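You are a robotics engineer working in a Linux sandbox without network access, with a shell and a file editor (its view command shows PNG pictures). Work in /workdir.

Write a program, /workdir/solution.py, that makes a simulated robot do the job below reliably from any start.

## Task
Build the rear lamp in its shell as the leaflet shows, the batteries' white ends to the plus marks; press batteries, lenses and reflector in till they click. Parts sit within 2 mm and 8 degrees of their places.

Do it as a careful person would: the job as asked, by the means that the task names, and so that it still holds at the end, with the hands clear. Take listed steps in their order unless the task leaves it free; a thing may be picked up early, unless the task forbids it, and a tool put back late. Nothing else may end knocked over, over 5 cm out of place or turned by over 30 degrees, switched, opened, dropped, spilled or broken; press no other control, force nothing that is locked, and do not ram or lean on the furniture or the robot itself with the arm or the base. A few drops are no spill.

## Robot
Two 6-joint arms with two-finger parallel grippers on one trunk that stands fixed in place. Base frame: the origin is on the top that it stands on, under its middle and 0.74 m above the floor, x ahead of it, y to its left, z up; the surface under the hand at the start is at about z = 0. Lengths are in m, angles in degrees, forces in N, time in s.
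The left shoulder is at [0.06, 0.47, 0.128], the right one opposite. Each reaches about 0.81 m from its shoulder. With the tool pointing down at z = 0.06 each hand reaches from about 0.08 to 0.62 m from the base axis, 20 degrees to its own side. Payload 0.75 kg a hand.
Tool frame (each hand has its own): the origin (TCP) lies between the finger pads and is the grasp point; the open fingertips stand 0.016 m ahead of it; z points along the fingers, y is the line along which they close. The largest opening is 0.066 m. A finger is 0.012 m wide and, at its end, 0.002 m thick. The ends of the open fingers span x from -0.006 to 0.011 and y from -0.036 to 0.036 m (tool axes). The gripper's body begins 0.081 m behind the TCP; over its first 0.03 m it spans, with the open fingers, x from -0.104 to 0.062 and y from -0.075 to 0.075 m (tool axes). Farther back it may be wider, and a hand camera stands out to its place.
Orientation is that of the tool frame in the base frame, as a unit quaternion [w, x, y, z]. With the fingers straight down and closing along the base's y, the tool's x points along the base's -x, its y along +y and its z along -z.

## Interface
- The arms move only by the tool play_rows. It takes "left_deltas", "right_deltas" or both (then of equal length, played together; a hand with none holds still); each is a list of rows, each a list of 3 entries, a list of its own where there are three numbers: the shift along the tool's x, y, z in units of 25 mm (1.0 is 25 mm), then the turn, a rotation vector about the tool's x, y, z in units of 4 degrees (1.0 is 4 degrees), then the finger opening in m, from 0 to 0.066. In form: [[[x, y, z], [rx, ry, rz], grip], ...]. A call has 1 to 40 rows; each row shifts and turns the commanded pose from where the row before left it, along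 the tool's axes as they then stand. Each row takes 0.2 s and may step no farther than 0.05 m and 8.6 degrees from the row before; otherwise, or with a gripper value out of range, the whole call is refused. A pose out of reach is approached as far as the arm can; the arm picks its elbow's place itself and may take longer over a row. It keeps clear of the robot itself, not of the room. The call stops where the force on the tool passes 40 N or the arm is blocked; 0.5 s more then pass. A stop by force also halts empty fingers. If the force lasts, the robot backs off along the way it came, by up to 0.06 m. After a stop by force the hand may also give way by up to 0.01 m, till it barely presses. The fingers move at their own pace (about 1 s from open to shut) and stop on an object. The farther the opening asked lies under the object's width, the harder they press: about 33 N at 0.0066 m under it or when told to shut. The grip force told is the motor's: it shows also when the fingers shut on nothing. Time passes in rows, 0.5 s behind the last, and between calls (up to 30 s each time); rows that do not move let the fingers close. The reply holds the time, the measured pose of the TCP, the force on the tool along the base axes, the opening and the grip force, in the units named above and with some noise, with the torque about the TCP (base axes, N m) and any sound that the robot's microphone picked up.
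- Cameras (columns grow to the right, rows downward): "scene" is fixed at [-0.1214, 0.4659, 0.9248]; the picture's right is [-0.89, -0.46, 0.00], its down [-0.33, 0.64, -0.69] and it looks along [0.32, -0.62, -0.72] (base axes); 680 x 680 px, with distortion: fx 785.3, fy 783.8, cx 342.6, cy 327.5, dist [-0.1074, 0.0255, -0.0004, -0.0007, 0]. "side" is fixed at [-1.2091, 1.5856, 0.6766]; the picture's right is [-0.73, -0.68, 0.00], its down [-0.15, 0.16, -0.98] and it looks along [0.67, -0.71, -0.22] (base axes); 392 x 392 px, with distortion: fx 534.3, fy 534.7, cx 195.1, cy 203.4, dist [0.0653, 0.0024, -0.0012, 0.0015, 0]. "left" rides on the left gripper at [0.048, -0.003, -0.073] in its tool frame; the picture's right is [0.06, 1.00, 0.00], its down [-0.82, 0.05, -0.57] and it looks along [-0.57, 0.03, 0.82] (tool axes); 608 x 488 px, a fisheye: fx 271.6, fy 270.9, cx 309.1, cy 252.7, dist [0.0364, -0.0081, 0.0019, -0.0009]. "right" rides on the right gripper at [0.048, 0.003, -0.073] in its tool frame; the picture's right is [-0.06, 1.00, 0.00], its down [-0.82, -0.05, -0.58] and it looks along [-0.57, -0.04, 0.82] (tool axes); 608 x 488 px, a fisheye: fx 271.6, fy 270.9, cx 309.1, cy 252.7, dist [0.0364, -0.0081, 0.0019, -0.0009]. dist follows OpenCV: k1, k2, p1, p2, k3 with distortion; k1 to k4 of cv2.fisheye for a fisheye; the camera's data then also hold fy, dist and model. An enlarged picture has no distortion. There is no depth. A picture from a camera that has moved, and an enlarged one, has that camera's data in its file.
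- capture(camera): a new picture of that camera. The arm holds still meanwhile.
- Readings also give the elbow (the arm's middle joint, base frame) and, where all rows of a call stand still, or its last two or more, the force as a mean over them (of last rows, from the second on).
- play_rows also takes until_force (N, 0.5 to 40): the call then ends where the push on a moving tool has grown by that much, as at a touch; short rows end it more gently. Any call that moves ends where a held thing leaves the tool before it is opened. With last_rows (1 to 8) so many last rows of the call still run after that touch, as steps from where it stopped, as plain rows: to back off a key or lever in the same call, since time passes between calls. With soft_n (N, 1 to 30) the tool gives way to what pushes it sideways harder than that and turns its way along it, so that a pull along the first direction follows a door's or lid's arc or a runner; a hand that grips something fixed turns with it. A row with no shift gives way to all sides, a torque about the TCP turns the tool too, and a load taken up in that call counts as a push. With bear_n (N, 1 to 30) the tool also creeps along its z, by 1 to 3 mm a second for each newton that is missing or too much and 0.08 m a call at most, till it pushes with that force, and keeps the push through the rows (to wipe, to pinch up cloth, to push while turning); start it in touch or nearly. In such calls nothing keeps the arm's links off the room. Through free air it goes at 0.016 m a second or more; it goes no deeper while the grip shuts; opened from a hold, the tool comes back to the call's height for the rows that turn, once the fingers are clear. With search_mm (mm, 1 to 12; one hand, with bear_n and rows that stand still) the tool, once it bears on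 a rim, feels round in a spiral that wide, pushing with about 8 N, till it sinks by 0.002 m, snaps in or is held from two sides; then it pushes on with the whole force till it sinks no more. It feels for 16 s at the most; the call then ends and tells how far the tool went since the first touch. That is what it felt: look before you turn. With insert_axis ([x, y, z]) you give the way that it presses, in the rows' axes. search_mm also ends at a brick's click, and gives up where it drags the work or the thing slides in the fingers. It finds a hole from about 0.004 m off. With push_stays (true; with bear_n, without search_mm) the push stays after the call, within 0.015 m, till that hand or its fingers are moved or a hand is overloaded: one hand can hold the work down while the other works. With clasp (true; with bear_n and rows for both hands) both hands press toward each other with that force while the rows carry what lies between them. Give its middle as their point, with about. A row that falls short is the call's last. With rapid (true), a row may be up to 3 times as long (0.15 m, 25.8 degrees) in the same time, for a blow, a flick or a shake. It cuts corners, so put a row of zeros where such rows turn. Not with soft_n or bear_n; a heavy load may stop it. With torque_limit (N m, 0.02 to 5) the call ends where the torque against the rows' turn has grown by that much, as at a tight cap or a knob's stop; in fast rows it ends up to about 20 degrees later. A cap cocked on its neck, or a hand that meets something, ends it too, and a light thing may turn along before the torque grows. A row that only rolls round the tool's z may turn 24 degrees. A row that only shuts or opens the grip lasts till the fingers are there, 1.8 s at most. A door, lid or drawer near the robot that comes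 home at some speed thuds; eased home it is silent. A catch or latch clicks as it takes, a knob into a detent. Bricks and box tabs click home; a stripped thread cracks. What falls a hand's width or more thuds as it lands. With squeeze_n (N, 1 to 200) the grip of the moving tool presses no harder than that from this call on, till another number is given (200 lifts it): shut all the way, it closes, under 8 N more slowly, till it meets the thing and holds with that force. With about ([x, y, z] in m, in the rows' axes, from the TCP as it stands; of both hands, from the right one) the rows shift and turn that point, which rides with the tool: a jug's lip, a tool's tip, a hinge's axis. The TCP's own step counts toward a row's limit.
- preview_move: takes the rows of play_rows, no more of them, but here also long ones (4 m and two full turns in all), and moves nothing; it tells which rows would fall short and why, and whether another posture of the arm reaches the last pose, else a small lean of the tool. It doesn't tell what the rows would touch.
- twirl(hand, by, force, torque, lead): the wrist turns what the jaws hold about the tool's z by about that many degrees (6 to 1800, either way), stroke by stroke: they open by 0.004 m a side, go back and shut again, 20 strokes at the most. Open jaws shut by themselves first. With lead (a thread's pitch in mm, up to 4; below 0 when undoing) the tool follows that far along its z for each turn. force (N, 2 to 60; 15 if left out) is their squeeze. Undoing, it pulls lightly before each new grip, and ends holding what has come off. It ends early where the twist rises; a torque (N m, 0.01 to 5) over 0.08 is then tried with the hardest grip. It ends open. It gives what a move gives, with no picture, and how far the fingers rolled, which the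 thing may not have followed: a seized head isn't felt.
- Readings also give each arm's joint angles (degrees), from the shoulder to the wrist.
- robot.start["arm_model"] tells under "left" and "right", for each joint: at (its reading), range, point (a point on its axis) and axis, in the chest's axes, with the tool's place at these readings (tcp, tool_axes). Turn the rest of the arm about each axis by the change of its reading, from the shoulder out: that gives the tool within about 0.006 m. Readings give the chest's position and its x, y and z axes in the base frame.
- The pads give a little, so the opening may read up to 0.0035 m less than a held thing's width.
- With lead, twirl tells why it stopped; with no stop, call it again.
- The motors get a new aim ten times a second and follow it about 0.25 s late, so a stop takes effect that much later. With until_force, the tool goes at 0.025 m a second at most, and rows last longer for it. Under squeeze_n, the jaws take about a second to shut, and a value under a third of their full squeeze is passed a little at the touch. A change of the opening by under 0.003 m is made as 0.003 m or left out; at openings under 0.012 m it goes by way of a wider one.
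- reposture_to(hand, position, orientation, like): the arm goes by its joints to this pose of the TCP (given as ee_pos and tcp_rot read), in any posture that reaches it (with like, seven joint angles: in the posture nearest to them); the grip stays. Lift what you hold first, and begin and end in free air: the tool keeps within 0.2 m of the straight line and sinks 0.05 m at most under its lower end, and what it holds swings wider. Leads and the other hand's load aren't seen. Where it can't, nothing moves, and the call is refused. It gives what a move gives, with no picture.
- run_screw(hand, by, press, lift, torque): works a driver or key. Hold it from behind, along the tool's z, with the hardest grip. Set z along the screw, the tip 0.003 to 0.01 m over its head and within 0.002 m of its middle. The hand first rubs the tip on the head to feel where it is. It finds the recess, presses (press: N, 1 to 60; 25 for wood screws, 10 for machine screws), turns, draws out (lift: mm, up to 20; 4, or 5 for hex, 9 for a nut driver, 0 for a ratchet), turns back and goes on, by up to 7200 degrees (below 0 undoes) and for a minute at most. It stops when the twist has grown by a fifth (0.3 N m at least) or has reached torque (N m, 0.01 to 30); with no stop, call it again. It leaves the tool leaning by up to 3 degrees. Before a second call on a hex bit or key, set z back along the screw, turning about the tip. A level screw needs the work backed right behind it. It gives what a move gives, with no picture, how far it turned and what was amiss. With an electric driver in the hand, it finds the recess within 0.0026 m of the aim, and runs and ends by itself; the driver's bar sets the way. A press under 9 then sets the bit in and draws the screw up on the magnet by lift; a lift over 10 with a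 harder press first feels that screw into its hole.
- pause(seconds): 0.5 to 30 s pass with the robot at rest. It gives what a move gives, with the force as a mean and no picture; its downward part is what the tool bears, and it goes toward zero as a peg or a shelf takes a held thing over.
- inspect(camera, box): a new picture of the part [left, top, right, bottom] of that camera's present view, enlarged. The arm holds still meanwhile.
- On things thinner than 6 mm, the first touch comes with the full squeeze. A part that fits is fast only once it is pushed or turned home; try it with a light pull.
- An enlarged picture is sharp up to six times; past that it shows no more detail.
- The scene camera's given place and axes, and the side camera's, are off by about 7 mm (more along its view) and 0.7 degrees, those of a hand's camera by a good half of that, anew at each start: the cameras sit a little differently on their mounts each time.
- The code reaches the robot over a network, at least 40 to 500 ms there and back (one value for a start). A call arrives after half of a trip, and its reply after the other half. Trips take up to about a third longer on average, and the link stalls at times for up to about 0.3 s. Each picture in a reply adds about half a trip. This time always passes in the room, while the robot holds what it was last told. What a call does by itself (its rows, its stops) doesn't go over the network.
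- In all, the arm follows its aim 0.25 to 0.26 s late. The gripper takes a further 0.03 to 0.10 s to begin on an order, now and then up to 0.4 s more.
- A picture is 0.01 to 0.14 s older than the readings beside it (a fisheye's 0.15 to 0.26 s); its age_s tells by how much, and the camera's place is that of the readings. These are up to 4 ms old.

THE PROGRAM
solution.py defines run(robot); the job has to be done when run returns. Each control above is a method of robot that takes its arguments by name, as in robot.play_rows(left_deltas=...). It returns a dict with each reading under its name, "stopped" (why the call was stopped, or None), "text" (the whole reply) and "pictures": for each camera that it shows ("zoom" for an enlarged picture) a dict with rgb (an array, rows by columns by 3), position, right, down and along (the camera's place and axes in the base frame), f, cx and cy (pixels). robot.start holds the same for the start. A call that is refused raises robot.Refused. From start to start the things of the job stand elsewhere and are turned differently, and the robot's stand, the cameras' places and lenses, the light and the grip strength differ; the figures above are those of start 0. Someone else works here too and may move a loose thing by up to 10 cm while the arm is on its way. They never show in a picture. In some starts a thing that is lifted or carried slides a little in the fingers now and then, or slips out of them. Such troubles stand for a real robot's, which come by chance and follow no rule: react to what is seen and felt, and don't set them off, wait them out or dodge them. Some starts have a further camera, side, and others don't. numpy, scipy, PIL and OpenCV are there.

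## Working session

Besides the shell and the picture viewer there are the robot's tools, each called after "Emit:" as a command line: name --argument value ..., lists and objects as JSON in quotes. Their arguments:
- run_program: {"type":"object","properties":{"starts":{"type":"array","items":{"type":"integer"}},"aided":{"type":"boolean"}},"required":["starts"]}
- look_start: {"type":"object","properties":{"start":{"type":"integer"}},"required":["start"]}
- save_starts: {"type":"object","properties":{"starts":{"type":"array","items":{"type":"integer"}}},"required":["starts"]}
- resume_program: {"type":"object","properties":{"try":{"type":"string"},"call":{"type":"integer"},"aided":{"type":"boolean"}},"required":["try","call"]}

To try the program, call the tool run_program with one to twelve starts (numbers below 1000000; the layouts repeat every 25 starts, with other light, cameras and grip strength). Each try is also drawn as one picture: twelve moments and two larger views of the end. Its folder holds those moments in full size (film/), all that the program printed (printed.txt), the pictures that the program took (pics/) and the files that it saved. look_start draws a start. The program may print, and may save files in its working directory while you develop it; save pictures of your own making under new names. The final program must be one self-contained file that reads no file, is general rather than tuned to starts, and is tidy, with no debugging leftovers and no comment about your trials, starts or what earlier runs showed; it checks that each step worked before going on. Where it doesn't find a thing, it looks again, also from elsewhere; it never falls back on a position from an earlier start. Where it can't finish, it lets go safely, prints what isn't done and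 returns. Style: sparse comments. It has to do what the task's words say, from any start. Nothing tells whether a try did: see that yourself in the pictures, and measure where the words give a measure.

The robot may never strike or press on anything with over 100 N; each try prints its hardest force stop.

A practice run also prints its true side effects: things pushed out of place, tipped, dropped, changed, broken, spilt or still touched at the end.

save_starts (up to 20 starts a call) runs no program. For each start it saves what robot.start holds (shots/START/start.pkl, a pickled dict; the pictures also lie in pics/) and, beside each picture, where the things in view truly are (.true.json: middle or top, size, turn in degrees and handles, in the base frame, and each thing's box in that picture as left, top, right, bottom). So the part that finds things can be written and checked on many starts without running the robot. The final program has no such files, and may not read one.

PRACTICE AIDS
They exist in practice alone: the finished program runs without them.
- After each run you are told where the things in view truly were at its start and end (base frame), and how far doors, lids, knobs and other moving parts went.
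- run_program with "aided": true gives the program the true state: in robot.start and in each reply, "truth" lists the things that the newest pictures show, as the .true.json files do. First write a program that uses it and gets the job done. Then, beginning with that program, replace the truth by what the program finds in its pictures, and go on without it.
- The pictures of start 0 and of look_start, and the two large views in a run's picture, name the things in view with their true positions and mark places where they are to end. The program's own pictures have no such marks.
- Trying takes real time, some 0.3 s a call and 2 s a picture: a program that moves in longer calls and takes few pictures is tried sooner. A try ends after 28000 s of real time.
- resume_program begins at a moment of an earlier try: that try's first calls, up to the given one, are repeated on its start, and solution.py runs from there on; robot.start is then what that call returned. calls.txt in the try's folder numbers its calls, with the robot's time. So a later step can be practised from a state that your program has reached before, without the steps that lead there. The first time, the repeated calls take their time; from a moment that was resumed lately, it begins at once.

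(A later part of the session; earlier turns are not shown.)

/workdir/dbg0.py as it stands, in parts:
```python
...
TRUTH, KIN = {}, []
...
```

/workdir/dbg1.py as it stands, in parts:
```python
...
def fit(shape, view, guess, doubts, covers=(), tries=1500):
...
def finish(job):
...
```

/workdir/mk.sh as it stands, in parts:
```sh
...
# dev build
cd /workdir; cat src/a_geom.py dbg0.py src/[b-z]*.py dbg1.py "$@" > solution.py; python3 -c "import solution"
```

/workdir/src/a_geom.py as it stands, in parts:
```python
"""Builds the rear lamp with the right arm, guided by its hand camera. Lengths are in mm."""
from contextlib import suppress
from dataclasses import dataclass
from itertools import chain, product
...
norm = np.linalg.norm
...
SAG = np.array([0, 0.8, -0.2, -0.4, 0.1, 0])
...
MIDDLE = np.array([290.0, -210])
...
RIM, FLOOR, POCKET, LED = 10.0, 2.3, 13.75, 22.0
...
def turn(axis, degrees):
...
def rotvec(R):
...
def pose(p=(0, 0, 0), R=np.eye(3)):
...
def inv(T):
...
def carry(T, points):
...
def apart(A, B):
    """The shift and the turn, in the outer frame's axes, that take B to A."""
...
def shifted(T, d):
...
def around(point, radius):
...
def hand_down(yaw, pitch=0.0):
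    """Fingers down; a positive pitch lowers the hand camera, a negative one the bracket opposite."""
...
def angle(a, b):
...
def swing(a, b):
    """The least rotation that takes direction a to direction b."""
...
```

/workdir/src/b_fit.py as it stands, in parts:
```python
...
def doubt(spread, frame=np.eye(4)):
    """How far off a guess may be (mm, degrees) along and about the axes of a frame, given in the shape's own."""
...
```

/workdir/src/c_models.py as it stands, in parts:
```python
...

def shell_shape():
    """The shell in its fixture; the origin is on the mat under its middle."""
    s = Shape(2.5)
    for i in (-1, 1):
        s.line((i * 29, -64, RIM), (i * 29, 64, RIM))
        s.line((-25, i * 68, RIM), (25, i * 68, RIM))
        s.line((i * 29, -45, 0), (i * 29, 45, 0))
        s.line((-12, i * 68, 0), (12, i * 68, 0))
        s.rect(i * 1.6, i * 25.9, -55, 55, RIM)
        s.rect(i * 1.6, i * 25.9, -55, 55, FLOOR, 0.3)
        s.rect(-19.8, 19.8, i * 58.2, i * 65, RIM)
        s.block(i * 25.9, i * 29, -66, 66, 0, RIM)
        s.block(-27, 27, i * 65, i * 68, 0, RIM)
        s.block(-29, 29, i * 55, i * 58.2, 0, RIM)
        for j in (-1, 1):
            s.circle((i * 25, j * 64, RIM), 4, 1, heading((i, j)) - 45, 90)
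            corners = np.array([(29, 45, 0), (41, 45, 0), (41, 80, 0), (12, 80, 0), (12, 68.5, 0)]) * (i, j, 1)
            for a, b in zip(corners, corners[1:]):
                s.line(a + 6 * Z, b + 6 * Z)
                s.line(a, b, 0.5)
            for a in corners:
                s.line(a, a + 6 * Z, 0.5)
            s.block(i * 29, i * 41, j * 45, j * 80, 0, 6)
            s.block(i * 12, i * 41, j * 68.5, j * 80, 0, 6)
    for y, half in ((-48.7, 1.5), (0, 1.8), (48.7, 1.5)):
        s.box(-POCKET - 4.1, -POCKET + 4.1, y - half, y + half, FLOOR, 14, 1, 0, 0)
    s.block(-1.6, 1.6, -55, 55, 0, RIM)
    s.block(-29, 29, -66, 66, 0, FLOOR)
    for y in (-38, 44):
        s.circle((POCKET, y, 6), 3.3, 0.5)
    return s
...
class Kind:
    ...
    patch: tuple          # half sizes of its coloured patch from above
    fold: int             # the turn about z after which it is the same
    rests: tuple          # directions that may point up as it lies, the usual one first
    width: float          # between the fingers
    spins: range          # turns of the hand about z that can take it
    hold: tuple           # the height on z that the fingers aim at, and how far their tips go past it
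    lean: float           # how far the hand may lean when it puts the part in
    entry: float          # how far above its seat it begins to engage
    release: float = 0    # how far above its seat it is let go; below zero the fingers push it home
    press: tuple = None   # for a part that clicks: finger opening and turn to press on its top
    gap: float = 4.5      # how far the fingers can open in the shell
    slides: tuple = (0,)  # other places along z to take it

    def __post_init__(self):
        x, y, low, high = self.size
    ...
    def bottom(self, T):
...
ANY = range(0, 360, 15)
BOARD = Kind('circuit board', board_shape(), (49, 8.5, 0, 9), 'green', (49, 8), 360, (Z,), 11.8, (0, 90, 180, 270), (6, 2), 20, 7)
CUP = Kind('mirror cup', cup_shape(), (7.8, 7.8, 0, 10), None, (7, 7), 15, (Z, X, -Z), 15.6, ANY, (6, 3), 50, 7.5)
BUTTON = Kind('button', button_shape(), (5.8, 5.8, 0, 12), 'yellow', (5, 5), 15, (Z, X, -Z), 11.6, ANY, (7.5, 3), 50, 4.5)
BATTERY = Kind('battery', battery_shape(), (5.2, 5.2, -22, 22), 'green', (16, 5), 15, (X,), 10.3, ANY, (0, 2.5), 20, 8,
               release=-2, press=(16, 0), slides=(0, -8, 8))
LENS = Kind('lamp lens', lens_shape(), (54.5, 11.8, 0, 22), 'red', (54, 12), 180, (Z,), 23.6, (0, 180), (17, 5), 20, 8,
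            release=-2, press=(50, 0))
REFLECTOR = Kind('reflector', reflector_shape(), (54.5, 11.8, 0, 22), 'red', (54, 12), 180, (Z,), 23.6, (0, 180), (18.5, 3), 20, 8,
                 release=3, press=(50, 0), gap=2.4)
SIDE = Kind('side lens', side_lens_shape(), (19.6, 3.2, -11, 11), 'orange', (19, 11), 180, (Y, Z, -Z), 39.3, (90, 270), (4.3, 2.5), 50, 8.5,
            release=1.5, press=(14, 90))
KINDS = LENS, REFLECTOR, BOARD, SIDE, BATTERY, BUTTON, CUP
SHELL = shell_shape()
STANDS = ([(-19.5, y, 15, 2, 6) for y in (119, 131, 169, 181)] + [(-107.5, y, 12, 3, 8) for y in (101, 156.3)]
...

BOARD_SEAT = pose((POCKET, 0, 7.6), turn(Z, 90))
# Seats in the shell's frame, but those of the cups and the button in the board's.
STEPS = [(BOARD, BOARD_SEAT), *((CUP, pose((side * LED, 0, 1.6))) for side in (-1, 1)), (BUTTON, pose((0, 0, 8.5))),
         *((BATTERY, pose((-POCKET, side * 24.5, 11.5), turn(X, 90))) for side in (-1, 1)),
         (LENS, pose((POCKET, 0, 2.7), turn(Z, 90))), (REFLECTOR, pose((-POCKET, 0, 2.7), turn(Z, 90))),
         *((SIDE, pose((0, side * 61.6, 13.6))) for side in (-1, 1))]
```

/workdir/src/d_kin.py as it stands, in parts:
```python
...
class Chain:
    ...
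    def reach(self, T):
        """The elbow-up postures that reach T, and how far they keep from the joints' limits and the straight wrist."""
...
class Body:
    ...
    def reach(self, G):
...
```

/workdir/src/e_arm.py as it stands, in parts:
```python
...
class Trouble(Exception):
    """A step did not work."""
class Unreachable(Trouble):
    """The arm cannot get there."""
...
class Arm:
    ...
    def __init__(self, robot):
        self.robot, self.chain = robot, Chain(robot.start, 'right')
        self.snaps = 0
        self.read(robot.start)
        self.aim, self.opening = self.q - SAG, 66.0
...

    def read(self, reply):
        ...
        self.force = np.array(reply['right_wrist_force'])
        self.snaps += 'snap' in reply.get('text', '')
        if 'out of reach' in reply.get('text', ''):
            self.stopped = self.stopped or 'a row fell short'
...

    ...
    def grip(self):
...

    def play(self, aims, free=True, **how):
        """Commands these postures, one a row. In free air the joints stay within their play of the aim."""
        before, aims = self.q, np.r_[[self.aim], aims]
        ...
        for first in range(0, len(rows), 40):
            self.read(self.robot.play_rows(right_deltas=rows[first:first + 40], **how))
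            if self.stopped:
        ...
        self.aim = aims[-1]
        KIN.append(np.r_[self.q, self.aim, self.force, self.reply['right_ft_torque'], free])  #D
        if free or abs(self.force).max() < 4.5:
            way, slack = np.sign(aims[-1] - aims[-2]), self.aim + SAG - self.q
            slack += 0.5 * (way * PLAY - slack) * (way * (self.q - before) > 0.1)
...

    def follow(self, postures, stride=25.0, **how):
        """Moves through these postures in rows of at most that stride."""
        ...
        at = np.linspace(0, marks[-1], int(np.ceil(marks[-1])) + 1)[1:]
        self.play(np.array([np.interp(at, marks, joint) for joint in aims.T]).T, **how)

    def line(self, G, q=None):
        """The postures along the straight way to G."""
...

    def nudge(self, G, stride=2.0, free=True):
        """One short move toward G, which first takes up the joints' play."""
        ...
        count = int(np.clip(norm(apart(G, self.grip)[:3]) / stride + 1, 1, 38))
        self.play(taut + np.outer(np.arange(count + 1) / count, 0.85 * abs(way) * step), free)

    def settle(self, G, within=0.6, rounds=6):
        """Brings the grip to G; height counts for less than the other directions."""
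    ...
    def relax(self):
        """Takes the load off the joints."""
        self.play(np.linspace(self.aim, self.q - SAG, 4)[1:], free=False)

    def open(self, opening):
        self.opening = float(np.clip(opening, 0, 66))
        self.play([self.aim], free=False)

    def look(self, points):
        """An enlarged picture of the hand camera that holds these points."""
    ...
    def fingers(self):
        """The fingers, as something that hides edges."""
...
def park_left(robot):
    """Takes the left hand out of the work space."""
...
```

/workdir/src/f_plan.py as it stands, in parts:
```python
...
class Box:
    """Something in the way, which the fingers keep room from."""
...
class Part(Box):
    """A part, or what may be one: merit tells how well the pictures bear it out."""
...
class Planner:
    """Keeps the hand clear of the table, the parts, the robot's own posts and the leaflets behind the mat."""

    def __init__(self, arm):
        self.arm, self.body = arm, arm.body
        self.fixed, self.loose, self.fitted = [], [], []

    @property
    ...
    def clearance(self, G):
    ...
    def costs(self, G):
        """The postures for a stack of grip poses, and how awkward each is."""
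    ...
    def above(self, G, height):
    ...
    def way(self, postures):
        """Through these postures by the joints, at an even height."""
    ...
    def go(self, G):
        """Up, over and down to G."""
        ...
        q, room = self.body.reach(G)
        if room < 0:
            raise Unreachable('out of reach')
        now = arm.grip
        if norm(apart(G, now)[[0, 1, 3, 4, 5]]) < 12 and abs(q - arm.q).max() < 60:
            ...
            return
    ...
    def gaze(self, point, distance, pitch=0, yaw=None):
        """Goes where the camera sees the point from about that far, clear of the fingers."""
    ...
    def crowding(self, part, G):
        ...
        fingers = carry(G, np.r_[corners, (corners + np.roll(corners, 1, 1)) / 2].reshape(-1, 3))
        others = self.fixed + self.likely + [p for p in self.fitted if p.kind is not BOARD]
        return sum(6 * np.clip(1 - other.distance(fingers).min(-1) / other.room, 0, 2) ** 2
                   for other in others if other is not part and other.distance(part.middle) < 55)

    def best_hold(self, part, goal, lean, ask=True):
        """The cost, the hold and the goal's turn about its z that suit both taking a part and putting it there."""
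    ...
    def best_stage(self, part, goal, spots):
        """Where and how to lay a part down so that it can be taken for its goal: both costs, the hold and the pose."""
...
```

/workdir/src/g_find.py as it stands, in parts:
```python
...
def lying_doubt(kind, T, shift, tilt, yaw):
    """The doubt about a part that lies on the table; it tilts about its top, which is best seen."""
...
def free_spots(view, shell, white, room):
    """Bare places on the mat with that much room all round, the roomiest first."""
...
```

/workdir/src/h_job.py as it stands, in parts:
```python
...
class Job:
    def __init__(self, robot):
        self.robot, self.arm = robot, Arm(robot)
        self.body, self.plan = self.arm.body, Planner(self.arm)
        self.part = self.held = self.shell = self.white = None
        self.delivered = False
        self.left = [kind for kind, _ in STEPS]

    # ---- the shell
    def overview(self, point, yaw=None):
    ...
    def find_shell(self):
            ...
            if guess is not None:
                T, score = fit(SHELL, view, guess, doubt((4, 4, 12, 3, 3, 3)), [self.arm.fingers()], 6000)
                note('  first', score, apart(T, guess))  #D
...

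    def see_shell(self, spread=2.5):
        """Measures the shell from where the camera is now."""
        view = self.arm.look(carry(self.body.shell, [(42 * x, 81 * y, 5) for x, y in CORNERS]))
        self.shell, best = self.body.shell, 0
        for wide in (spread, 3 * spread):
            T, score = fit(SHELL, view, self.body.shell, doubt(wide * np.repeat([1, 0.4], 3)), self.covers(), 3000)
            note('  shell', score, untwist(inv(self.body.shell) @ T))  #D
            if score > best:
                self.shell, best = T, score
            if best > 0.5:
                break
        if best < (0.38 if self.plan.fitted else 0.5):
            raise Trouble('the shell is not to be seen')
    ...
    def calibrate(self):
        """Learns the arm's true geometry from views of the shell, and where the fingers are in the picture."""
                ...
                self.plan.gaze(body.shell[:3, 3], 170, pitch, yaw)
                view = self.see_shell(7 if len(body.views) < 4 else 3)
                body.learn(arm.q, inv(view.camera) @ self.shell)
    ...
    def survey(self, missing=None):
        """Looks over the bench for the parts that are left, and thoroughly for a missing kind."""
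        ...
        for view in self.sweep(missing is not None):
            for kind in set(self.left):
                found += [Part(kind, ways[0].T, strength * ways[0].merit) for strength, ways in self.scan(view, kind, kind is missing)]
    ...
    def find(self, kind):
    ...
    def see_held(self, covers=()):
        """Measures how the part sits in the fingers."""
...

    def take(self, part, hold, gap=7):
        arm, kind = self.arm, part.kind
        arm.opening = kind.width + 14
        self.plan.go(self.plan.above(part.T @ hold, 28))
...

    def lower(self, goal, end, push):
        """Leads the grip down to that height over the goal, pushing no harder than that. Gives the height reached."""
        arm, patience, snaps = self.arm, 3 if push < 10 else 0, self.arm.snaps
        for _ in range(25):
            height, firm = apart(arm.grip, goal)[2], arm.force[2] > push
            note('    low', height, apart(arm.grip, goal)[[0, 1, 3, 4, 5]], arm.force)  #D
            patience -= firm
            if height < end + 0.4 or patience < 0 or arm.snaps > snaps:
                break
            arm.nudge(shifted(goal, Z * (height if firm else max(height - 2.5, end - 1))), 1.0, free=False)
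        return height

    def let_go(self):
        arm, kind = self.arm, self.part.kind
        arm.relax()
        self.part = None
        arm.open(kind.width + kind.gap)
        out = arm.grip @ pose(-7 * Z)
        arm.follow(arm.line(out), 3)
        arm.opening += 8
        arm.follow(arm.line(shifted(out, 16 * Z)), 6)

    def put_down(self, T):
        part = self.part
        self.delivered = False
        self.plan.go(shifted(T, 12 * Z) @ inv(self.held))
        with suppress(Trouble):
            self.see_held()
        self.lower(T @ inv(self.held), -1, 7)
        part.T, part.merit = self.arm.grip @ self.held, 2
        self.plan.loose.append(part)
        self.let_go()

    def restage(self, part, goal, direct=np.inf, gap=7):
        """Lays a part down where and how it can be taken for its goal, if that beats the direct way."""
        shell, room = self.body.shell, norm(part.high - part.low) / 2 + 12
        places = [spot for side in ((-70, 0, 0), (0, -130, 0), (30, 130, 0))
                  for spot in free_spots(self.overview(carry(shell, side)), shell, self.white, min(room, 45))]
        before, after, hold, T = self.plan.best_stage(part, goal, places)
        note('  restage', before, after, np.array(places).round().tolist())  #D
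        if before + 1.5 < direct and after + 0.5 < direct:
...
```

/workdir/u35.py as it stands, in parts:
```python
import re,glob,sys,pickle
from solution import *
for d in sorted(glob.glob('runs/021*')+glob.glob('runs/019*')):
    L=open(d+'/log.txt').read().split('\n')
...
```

```bash
cd /workdir && python3 - <<'E'
def sub(p, pairs):
    s=open(p).read()
    for a,b in pairs:
        assert s.count(a)==1,(p,a,s.count(a))
        s=s.replace(a,b)
    open(p,'w').write(s)

sub('src/a_geom.py',[("from contextlib import suppress\n","import re\nfrom contextlib import suppress\n")])
sub('src/c_models.py',[
('''def shell_shape():
    """The shell in its fixture; the origin is on the mat under its middle."""
''','''def shell_shape(fixture):
    """The shell, and with that weight the fixture that it has some play in. The origin is on the mat under its middle."""
'''),
("""                s.line(a + 6 * Z, b + 6 * Z)
                s.line(a, b, 0.5)
            for a in corners:
                s.line(a, a + 6 * Z, 0.5)
""","""                s.line(a + 6 * Z, b + 6 * Z, fixture)
                s.line(a, b, fixture / 2)
            for a in corners:
                s.line(a, a + 6 * Z, fixture / 2)
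"""),
("SHELL = shell_shape()","SHELL, FIXTURE = shell_shape(0), shell_shape(1)"),
("    release: float = 0 ","    hover: float = 21     # how far above its seat it is clear of all the other parts\n    release: float = 0 "),
("15.6, ANY, (6, 3), 50, 7.5)","15.6, ANY, (6.8, 3), 50, 7.5)"),
("""(0, 180), (17, 5), 20, 8,
            release=-2,""","""(0, 180), (17, 5), 20, 8,
            hover=31, release=-2,"""),
("""(0, 180), (18.5, 3), 20, 8,
                 release=3,""","""(0, 180), (18.5, 3), 20, 9,
                 hover=31, release=3,"""),
("""50, 8.5,
            release=1.5,""","""50, 8.5,
            hover=31, release=1.5,"""),
('''BOARD_SEAT = pose((POCKET, 0, 7.6), turn(Z, 90))
# Seats in the shell's frame, but those of the cups and the button in the board's.
STEPS = [(BOARD, BOARD_SEAT), *((CUP, pose((side * LED, 0, 1.6))) for side in (-1, 1)), (BUTTON, pose((0, 0, 8.5))),
         *((BATTERY, pose((-POCKET, side * 24.5, 11.5), turn(X, 90))) for side in (-1, 1)),
         (LENS, pose((POCKET, 0, 2.7), turn(Z, 90))), (REFLECTOR, pose((-POCKET, 0, 2.7), turn(Z, 90))),
         *((SIDE, pose((0, side * 61.6, 13.6))) for side in (-1, 1))]
''','''BOARD_SEAT = pose((POCKET, 0, 7.6), turn(Z, 90))
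ON_BOARD = [(CUP, pose((-LED, 0, 1.6))), (CUP, pose((LED, 0, 1.6))), (BUTTON, pose((0, 0, 8.5)))]


@dataclass(eq=False)
class Step:
    kind: Kind
    seat: np.ndarray      # in the shell's frame
    placed: bool = False  # a part has been left there
    sure: bool = False    # and has been seen or heard to sit right
    tries: int = 10


def leaflet():
    return [Step(BOARD, BOARD_SEAT), *(Step(kind, BOARD_SEAT @ seat) for kind, seat in ON_BOARD),
            *(Step(BATTERY, pose((-POCKET, side * 24.5, 11.5), turn(X, 90))) for side in (-1, 1)),
            Step(LENS, pose((POCKET, 0, 2.7), turn(Z, 90))), Step(REFLECTOR, pose((-POCKET, 0, 2.7), turn(Z, 90))),
            *(Step(SIDE, pose((0, side * 61.6, 13.6))) for side in (-1, 1))]
''')])
sub('src/e_arm.py',[
("        self.snaps = 0\n","        self.clicked = False\n"),
("        self.snaps += 'snap' in reply.get('text', '')\n","""        for sound in re.findall(r'\\b(?:snap|pop)\\b', reply.get('text', '')):
            self.clicked = sound == 'snap'
"""),
('''    def play(self, aims, free=True, **how):
        """Commands these postures, one a row. In free air the joints stay within their play of the aim."""''','''    def play(self, aims, idle=5.0):
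        """Commands these postures, one a row. Up to the idle force, the joints are within their play of the aim."""'''),
("rows[first:first + 40], **how))","rows[first:first + 40]))"),
("self.reply['right_ft_torque'], free])","self.reply['right_ft_torque'], idle > 5])"),
("        if free or abs(self.force).max() < 4.5:\n","        if abs(self.force).max() < idle:\n"),
("    def follow(self, postures, stride=25.0, **how):","    def follow(self, postures, stride=25.0):"),
("for joint in aims.T]).T, **how)","for joint in aims.T]).T, 5 + stride)"),
("    def nudge(self, G, stride=2.0, free=True):","    def nudge(self, G, stride=2.0):"),
("0.85 * abs(way) * step), free)","0.85 * abs(way) * step))"),
("self.q - SAG, 4)[1:], free=False)","self.q - SAG, 4)[1:], 0)"),
("self.play([self.aim], free=False)","self.play([self.aim], 0)"),
])
sub('src/f_plan.py',[
("""    def __init__(self, arm):
        self.arm, self.body = arm, arm.body
        self.fixed, self.loose, self.fitted = [], [], []
""","""    def __init__(self, arm, steps):
        self.arm, self.body, self.steps = arm, arm.body, steps
        self.fixed, self.loose = [], []

    @property
    def fitted(self):
        return [Part(step.kind, self.body.shell @ step.seat, room=2) for step in self.steps if step.placed]
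"""),
("""        if room < 0:
            raise Unreachable('out of reach')
        now = arm.grip""","""        if room < 0 or self.clearance(G) < 0:
            raise Unreachable('out of reach')
        now = arm.grip"""),
("""        others = self.fixed + self.likely + [p for p in self.fitted if p.kind is not BOARD]
""","""        others = self.fixed + self.likely + [p for p in self.fitted if p.kind is not BOARD]
        if part.kind is CUP and self.steps[0].placed:
            others.append(Box(self.body.shell @ BOARD_SEAT, (-5.9, -5.9, 0), (5.9, 5.9, 11.6), 6))
"""),
])
s=open('src/h_job.py').read()
i=s.index("    def lower(self, goal, end, push):"); 
s=s[:i]+'''    def lower(self, goal, end, push):
        """Leads the grip down to that height over the goal, pushing no harder than that. Gives the height reached."""
        arm, patience = self.arm, 3 if push < 10 else 0
        for _ in range(30):
            off, firm = apart(arm.grip, goal)[:3], arm.force[2] > push
            note('    low', off[2], apart(arm.grip, goal)[[0, 1, 3, 4, 5]], arm.force)  #D
            patience -= firm
            if off[2] < end + 0.4 or patience < 0 or arm.clicked:
                break
            spared = np.clip(0.4 * off[:2], -0.25, 0.25)
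            arm.nudge(shifted(goal, (*spared, off[2] if firm else max(off[2] - 2.5, end - 1))), 1.0)
        return off[2]

    def let_go(self):
        arm, kind = self.arm, self.part.kind
        arm.relax()
        self.part = None
        arm.open(kind.width + kind.gap)
        out = arm.grip @ pose(-7 * Z)
        arm.follow(arm.line(out), 3)
        arm.opening += 8
        arm.follow(arm.line(shifted(out, 16 * Z)), 6)

    def laying(self, T):
        """The grip that lays the held part at T, or as flat there as the hand can lean."""
        kind, middle = self.part.kind, carry(T, self.part.kind.middle)
        upright = rotvec(swing((T @ inv(self.held))[:3, 2], -Z))
        for share in np.linspace(0, 1, 9):
            leaning = pose(middle, turn(upright, share)) @ pose(-middle) @ T
            G = shifted(leaning, Z * (kind.bottom(T) - kind.bottom(leaning))) @ inv(self.held)
            if angle(G[:3, 2], -Z) < 56 and self.plan.clearance(G) > 3 and self.body.reach(G)[1] > 0:
                return G
        raise Unreachable(f'the {kind.name} cannot be laid down')

    def put_down(self, T):
        part, self.step.placed = self.part, False
        self.doubt_inside(4)
        self.plan.go(self.plan.above(self.laying(T), 14))
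        with suppress(Trouble):
            self.see_held()
        self.lower(self.laying(T), -1, 7)
        part.T, part.merit = self.arm.grip @ self.held, 2
        self.plan.loose.append(part)
        self.let_go()

    def restage(self, part, goal, direct, gap):
        """Lays a part down where and how it can be taken for its goal, if that beats the direct way."""
        shell, room = self.body.shell, norm(part.high - part.low) / 2 + 12
        places = [spot for side in ((-70, 0, 0), (0, -130, 0), (30, 130, 0))
                  for spot in free_spots(self.overview(carry(shell, side)), shell, self.white, min(room, 45))]
        before, after, hold, T = self.plan.best_stage(part, goal, places)
        note('  restage', before, after, np.array(places).round().tolist())  #D
        if before + 1.5 < direct and after + 0.5 < direct:
            self.take(part, hold, gap)
            self.put_down(T)
            return True
        if np.isinf(direct):
            raise Trouble(f'the {part.kind.name} is out of reach')

    def recover(self):
        """Frees the hand after a step went wrong. What it still holds goes back to where it lay."""
        arm = self.arm
        for last in False, False, True:
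            with suppress(Trouble):
                arm.relax()
                if self.part and arm.width > self.part.kind.width - 6 and not arm.clicked and not last:
                    arm.follow(arm.line(self.plan.above(arm.grip, max(50 - arm.grip[2, 3], 1))), 4)
                    self.put_down(self.part.T)
                    return
                self.part = None
                arm.open(arm.width + 4)
                arm.follow(arm.line(self.plan.above(arm.grip, max(40 - arm.grip[2, 3], 5))), 6)
                return

    # ---- fitting

    def engaged(self, seat):
        """Whether the held part is on its way in, not caught on a rim and turned in the fingers."""
        kind = self.part.kind
        self.see_held([(SHELL, self.shell, 0.2)])
        off = carry(self.arm.grip @ self.held, kind.corners) - carry(self.shell @ seat, kind.corners)
        note('  engaged', np.ptp(off, axis=0), off.mean(0))  #D
        return np.ptp(off, axis=0).max() < 3.4 or kind.long and off[:, 2].max() < kind.entry - 3

    def line_up(self, seat):
        """Brings the held part square over its seat, above all else. Gives the grip that seats it."""
        arm, kind = self.arm, self.part.kind
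        for _ in range(4):
            self.see_shell()
            self.see_held()
            goal = self.shell @ seat @ inv(self.held)
            if np.isinf(self.plan.costs(goal)[1]):
                raise Trouble(f'the {kind.name} has turned in the fingers')
            off = apart(arm.grip, goal)
            if norm(off[:2]) < 2.5 and norm(off[3:]) < 3 and off[2] < kind.hover - 3:
                break
            if norm(off[:2]) > 3.5 or norm(off[3:]) > 4:
                arm.settle(shifted(goal, kind.hover * Z), 2.5, 3)
            self.lower(goal, kind.hover - 6, 7)
        return goal

    def insert(self, seat):
        arm, kind = self.arm, self.part.kind
        self.plan.go(shifted(self.body.shell @ seat, (kind.hover + 2) * Z) @ inv(self.held))
        for bias in (0, 0), (0, 0), (-0.6, 0), (0, -0.8), (0.6, 0), (0, 0.8):
            goal = shifted(self.line_up(seat), (*bias, 0))
            for again in kind is not LENS, kind is not LENS, False:
                if self.lower(goal, kind.entry + 1, 7) > kind.entry + 2 or norm(apart(arm.grip, goal)[:2]) < 1.1 or not again:
                    break
                arm.follow(arm.line(shifted(goal, (kind.entry + 10) * Z)), 4)
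            height = self.lower(goal, max(kind.release, 1), 7)
            if arm.clicked or height < max(kind.entry - 3.5, kind.release + 0.5) and self.engaged(seat):
                break
            arm.relax()
            arm.follow(arm.line(shifted(goal, kind.hover * Z)), 4)
        else:
            raise Trouble(f'the {kind.name} does not go in')
        goal = shifted(arm.grip, -Z * apart(arm.grip, goal)[2])
        self.lower(goal, *((-4, 28) if kind.release < 0 else (kind.release, 6.9)))
        self.let_go()

    def see_fitted(self, kind, seat, yaw=0):
        """The part at or near its seat, or None."""
        self.arm.opening = 66
        self.plan.gaze(carry(self.body.shell, seat[:3, 3]), 150, 15, yaw)
        view = self.see_shell()
        if not kind.long:
            view = self.arm.look(around(carry(self.shell @ seat, kind.middle), kind.high.max() + 8))
        least, best = 0.45, None
        for wide in (1, 4):
            doubts = lying_doubt(kind, self.shell @ seat, 1.2 * wide, (1 if kind.long else 3) * wide, 2 * wide)
            T, score = fit(kind.shape, view, self.shell @ seat, doubts, self.covers() + [(SHELL, self.shell, 0.2)], 1500 * wide)
            note('  fitted', score, apart(inv(self.shell) @ T, seat), kind.name)  #D
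            if score > least:
                least, best = score + 0.06, Part(kind, self.body.shell @ inv(self.shell) @ T, score)
        return best

    def seated(self, part, seat, height):
        """Whether a part lies square over its seat, and no higher than that."""
        if part is None:
            return False
        T, kind = inv(self.body.shell) @ part.T, part.kind
        off = carry(T, kind.middle) - carry(seat, kind.middle)
        askew = angle(T[:3, 2], seat[:3, 2]) if kind.round else norm(apart(T, seat)[3:] * (0.6 if kind is BOARD else 1))
        return norm(off[:2]) < 1.8 and off[2] < height and askew < (4 if kind.long else 9)

    def press(self, part, push):
        arm, (opening, yaw) = self.arm, part.kind.press
        top = carry(part.T, part.kind.corners)[:, 2].max()
        G = pose((*part.middle[:2], top), self.body.shell[:3, :3] @ hand_down(yaw))
        arm.opening = opening
        self.plan.go(shifted(G, 14 * Z))
        self.lower(G, -10, push)
        arm.relax()
        arm.follow(arm.line(shifted(arm.grip, 15 * Z)), 5)

    def doubt_inside(self, count):
        """Has the first parts checked again, as long as the lens does not hide them."""
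        if not any(step.placed and step.kind is LENS for step in self.steps):
            for step in self.steps[:count]:
                step.sure = False

    def bring(self, step, part):
        """Takes a part and sets it in its seat, or else lays it down where that can be done."""
        kind, goal = step.kind, self.body.shell @ step.seat
        cost, hold, spin = self.plan.best_hold(part, goal, kind.lean)
        note(kind.name, part.middle, 'cost', cost, 'tilt', hold is not None and angle((part.T @ hold)[:3, 2], -Z))  #D
        in_shell = (abs(carry(inv(self.body.shell), part.middle)[:2]) < (30, 69)).all()
        gap = kind.gap + 1 if in_shell else 7
        if in_shell and kind.press:
            cost = np.inf
        if cost > (5.5 if step.tries > 9 else 7) and self.restage(part, goal, cost, gap):
            step.tries -= 1
            return
        self.take(part, hold, gap)
        try:
            self.insert(step.seat @ spin)
        finally:
            step.placed = True
            self.doubt_inside(4 if in_shell or step is self.steps[5] else kind in (CUP, BUTTON))

    def secure(self, step):
        """Checks the part in its seat and presses it till it clicks. One that sits wrongly is taken out again."""
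        arm, kind, seat = self.arm, step.kind, step.seat
        step.placed, pushes = False, [28, 34]
        try:
            for yaw in 0, 70, -70:
                part = self.see_fitted(kind, seat, yaw)
                while kind.press and pushes and not arm.clicked and self.seated(part, seat, 5):
                    self.press(part, pushes.pop(0))
                    part = self.see_fitted(kind, seat, yaw)
                step.sure = arm.clicked if kind.press else self.seated(part, seat, 2)
                if step.sure or not pushes:
                    break
        finally:
            step.placed = True
        if not step.sure:
            note('TROUBLE', kind.name, 'did not seat')  #D
            step.placed, step.tries = False, step.tries - 1
            if part:
                self.bring(step, part)
        elif kind is BOARD:
            for later, (_, seat) in zip(self.steps[1:], ON_BOARD):
                later.seat = pose((*carry(inv(self.body.shell) @ part.T, seat[:3, 3])[:2], later.seat[2, 3]))

    def build(self):
        park_left(self.robot)
        self.find_shell()
        self.calibrate()
        self.survey()
        while self.left:
            step = self.step = self.left[0]
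            if step.tries < 1:
                raise Trouble(f'the {step.kind.name} cannot be fitted')
            try:
                if step.placed:
                    self.secure(step)
                else:
                    self.bring(step, self.find(step.kind))
            except Lost:
                raise
            except Trouble as trouble:
                note('TROUBLE', trouble)  #D
                print(f'Trying again: {trouble}.')
                step.tries -= 1
                self.recover()

    def withdraw(self):
        self.arm.opening = 66
        self.plan.go(pose(np.r_[MIDDLE - (0, 120), 200], hand_down(0)))


def run(robot):
    job = Job(robot)
    try:
        job.build()
        print('The rear lamp is built.')
    except (Trouble, robot.Refused) as trouble:
        print(f'Stopped: {trouble}. Not fitted: {", ".join(step.kind.name for step in job.left)}.')
        job.recover()
    with suppress(Trouble):
        job.withdraw()
    finish(job)  #D
'''
open('src/h_job.py','w').write(s)
sub('src/h_job.py',[
("""        self.body, self.plan = self.arm.body, Planner(self.arm)
        self.part = self.held = self.shell = self.white = None
        self.delivered = False
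        self.left = [kind for kind, _ in STEPS]
""","""        self.steps = leaflet()
        self.body, self.plan = self.arm.body, Planner(self.arm, self.steps)
        self.step = self.part = self.held = self.shell = self.white = None

    @property
    def left(self):
        return [step for step in self.steps if not step.sure]
"""),
("T, score = fit(SHELL, view, guess, doubt((4, 4, 12","T, score = fit(FIXTURE, view, guess, doubt((4, 4, 12"),
('''    def see_shell(self, spread=2.5):
        """Measures the shell from where the camera is now."""''','''    def see_shell(self, spread=2.5, tilt=0.1):
        """Measures the shell from where the camera is now."""'''),
("""        self.shell, best = self.body.shell, 0
        for wide in (spread, 3 * spread):
            T, score = fit(SHELL, view, self.body.shell, doubt(wide * np.repeat([1, 0.4], 3)), self.covers(), 3000)
""","""        self.shell, best = self.body.shell, 0
        covers = self.covers()
        for wide in (1, 3):
            T, score = fit(FIXTURE, view, self.body.shell, wide * doubt((spread, spread, spread, tilt, tilt, 0.4 * spread)), covers, 3000)
            if self.plan.fixed:
                T, score = fit(SHELL, view, T, doubt((0.6, 0.6, 0, 0, 0, 0.4)), covers, 600)
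"""),
("""            if best > 0.5:
                break
        if best < (0.38""","""            if best > 0.55:
                break
        if best < (0.38"""),
("view = self.see_shell(7 if len(body.views) < 4 else 3)","view = self.see_shell(*((7, 2.8) if len(body.views) < 4 else (3, 1.2)))"),
("            for kind in set(self.left):","            for kind in {step.kind for step in self.steps if not step.placed}:"),
("    def take(self, part, hold, gap=7):\n        arm, kind = self.arm, part.kind\n        arm.opening = kind.width + 14","    def take(self, part, hold, gap):\n        arm, kind = self.arm, part.kind\n        arm.opening, arm.clicked = kind.width + 14, False"),
])
E
cat >> dbg1.py <<'E'
_note2 = note
def note(*a):
    _note2(*a)
    if a[0] in ('  fitted', '  engaged', 'TROUBLE', '  shell') and TRUTH.get('now') and NAME[0]:
        th = TRUTH['now']; S = [t for t in th if t['name'] == 'lamp shell']
        if S:
            near = [(t['name'].split()[-1][:4], (1000 * (np.array(t['centre']) - S[0]['centre'])).round().astype(int).tolist(), round(t.get('tilt', 0))) for t in th if t['name'].split()[-1] in ('board', 'cup', 'button', 'battery', 'lens', 'reflector')]
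            bad = [n for n in near if abs(n[1][0]) < 40 and abs(n[1][1]) < 75 and n[1][2] < 22 and n[0] in ('boar', 'cup', 'butt') and (n[2] > 5 or abs(n[1][0] - 14) > 1)]
            if bad != NAME[1]: _note2('      ODD', bad)
            NAME[1] = bad
NAME = [1, []]
E
sed -i 's/elif t.startswith(.END.): line+=. .+t/elif t.startswith("END") or "ODD" in t: line+=" "+t.strip()\n        elif t.startswith("  shell"): line+="."/' lg.py; ./mk.sh; grep -n "STEPS\|snaps\|delivered" src/*.py
```

```text
(no output)
```

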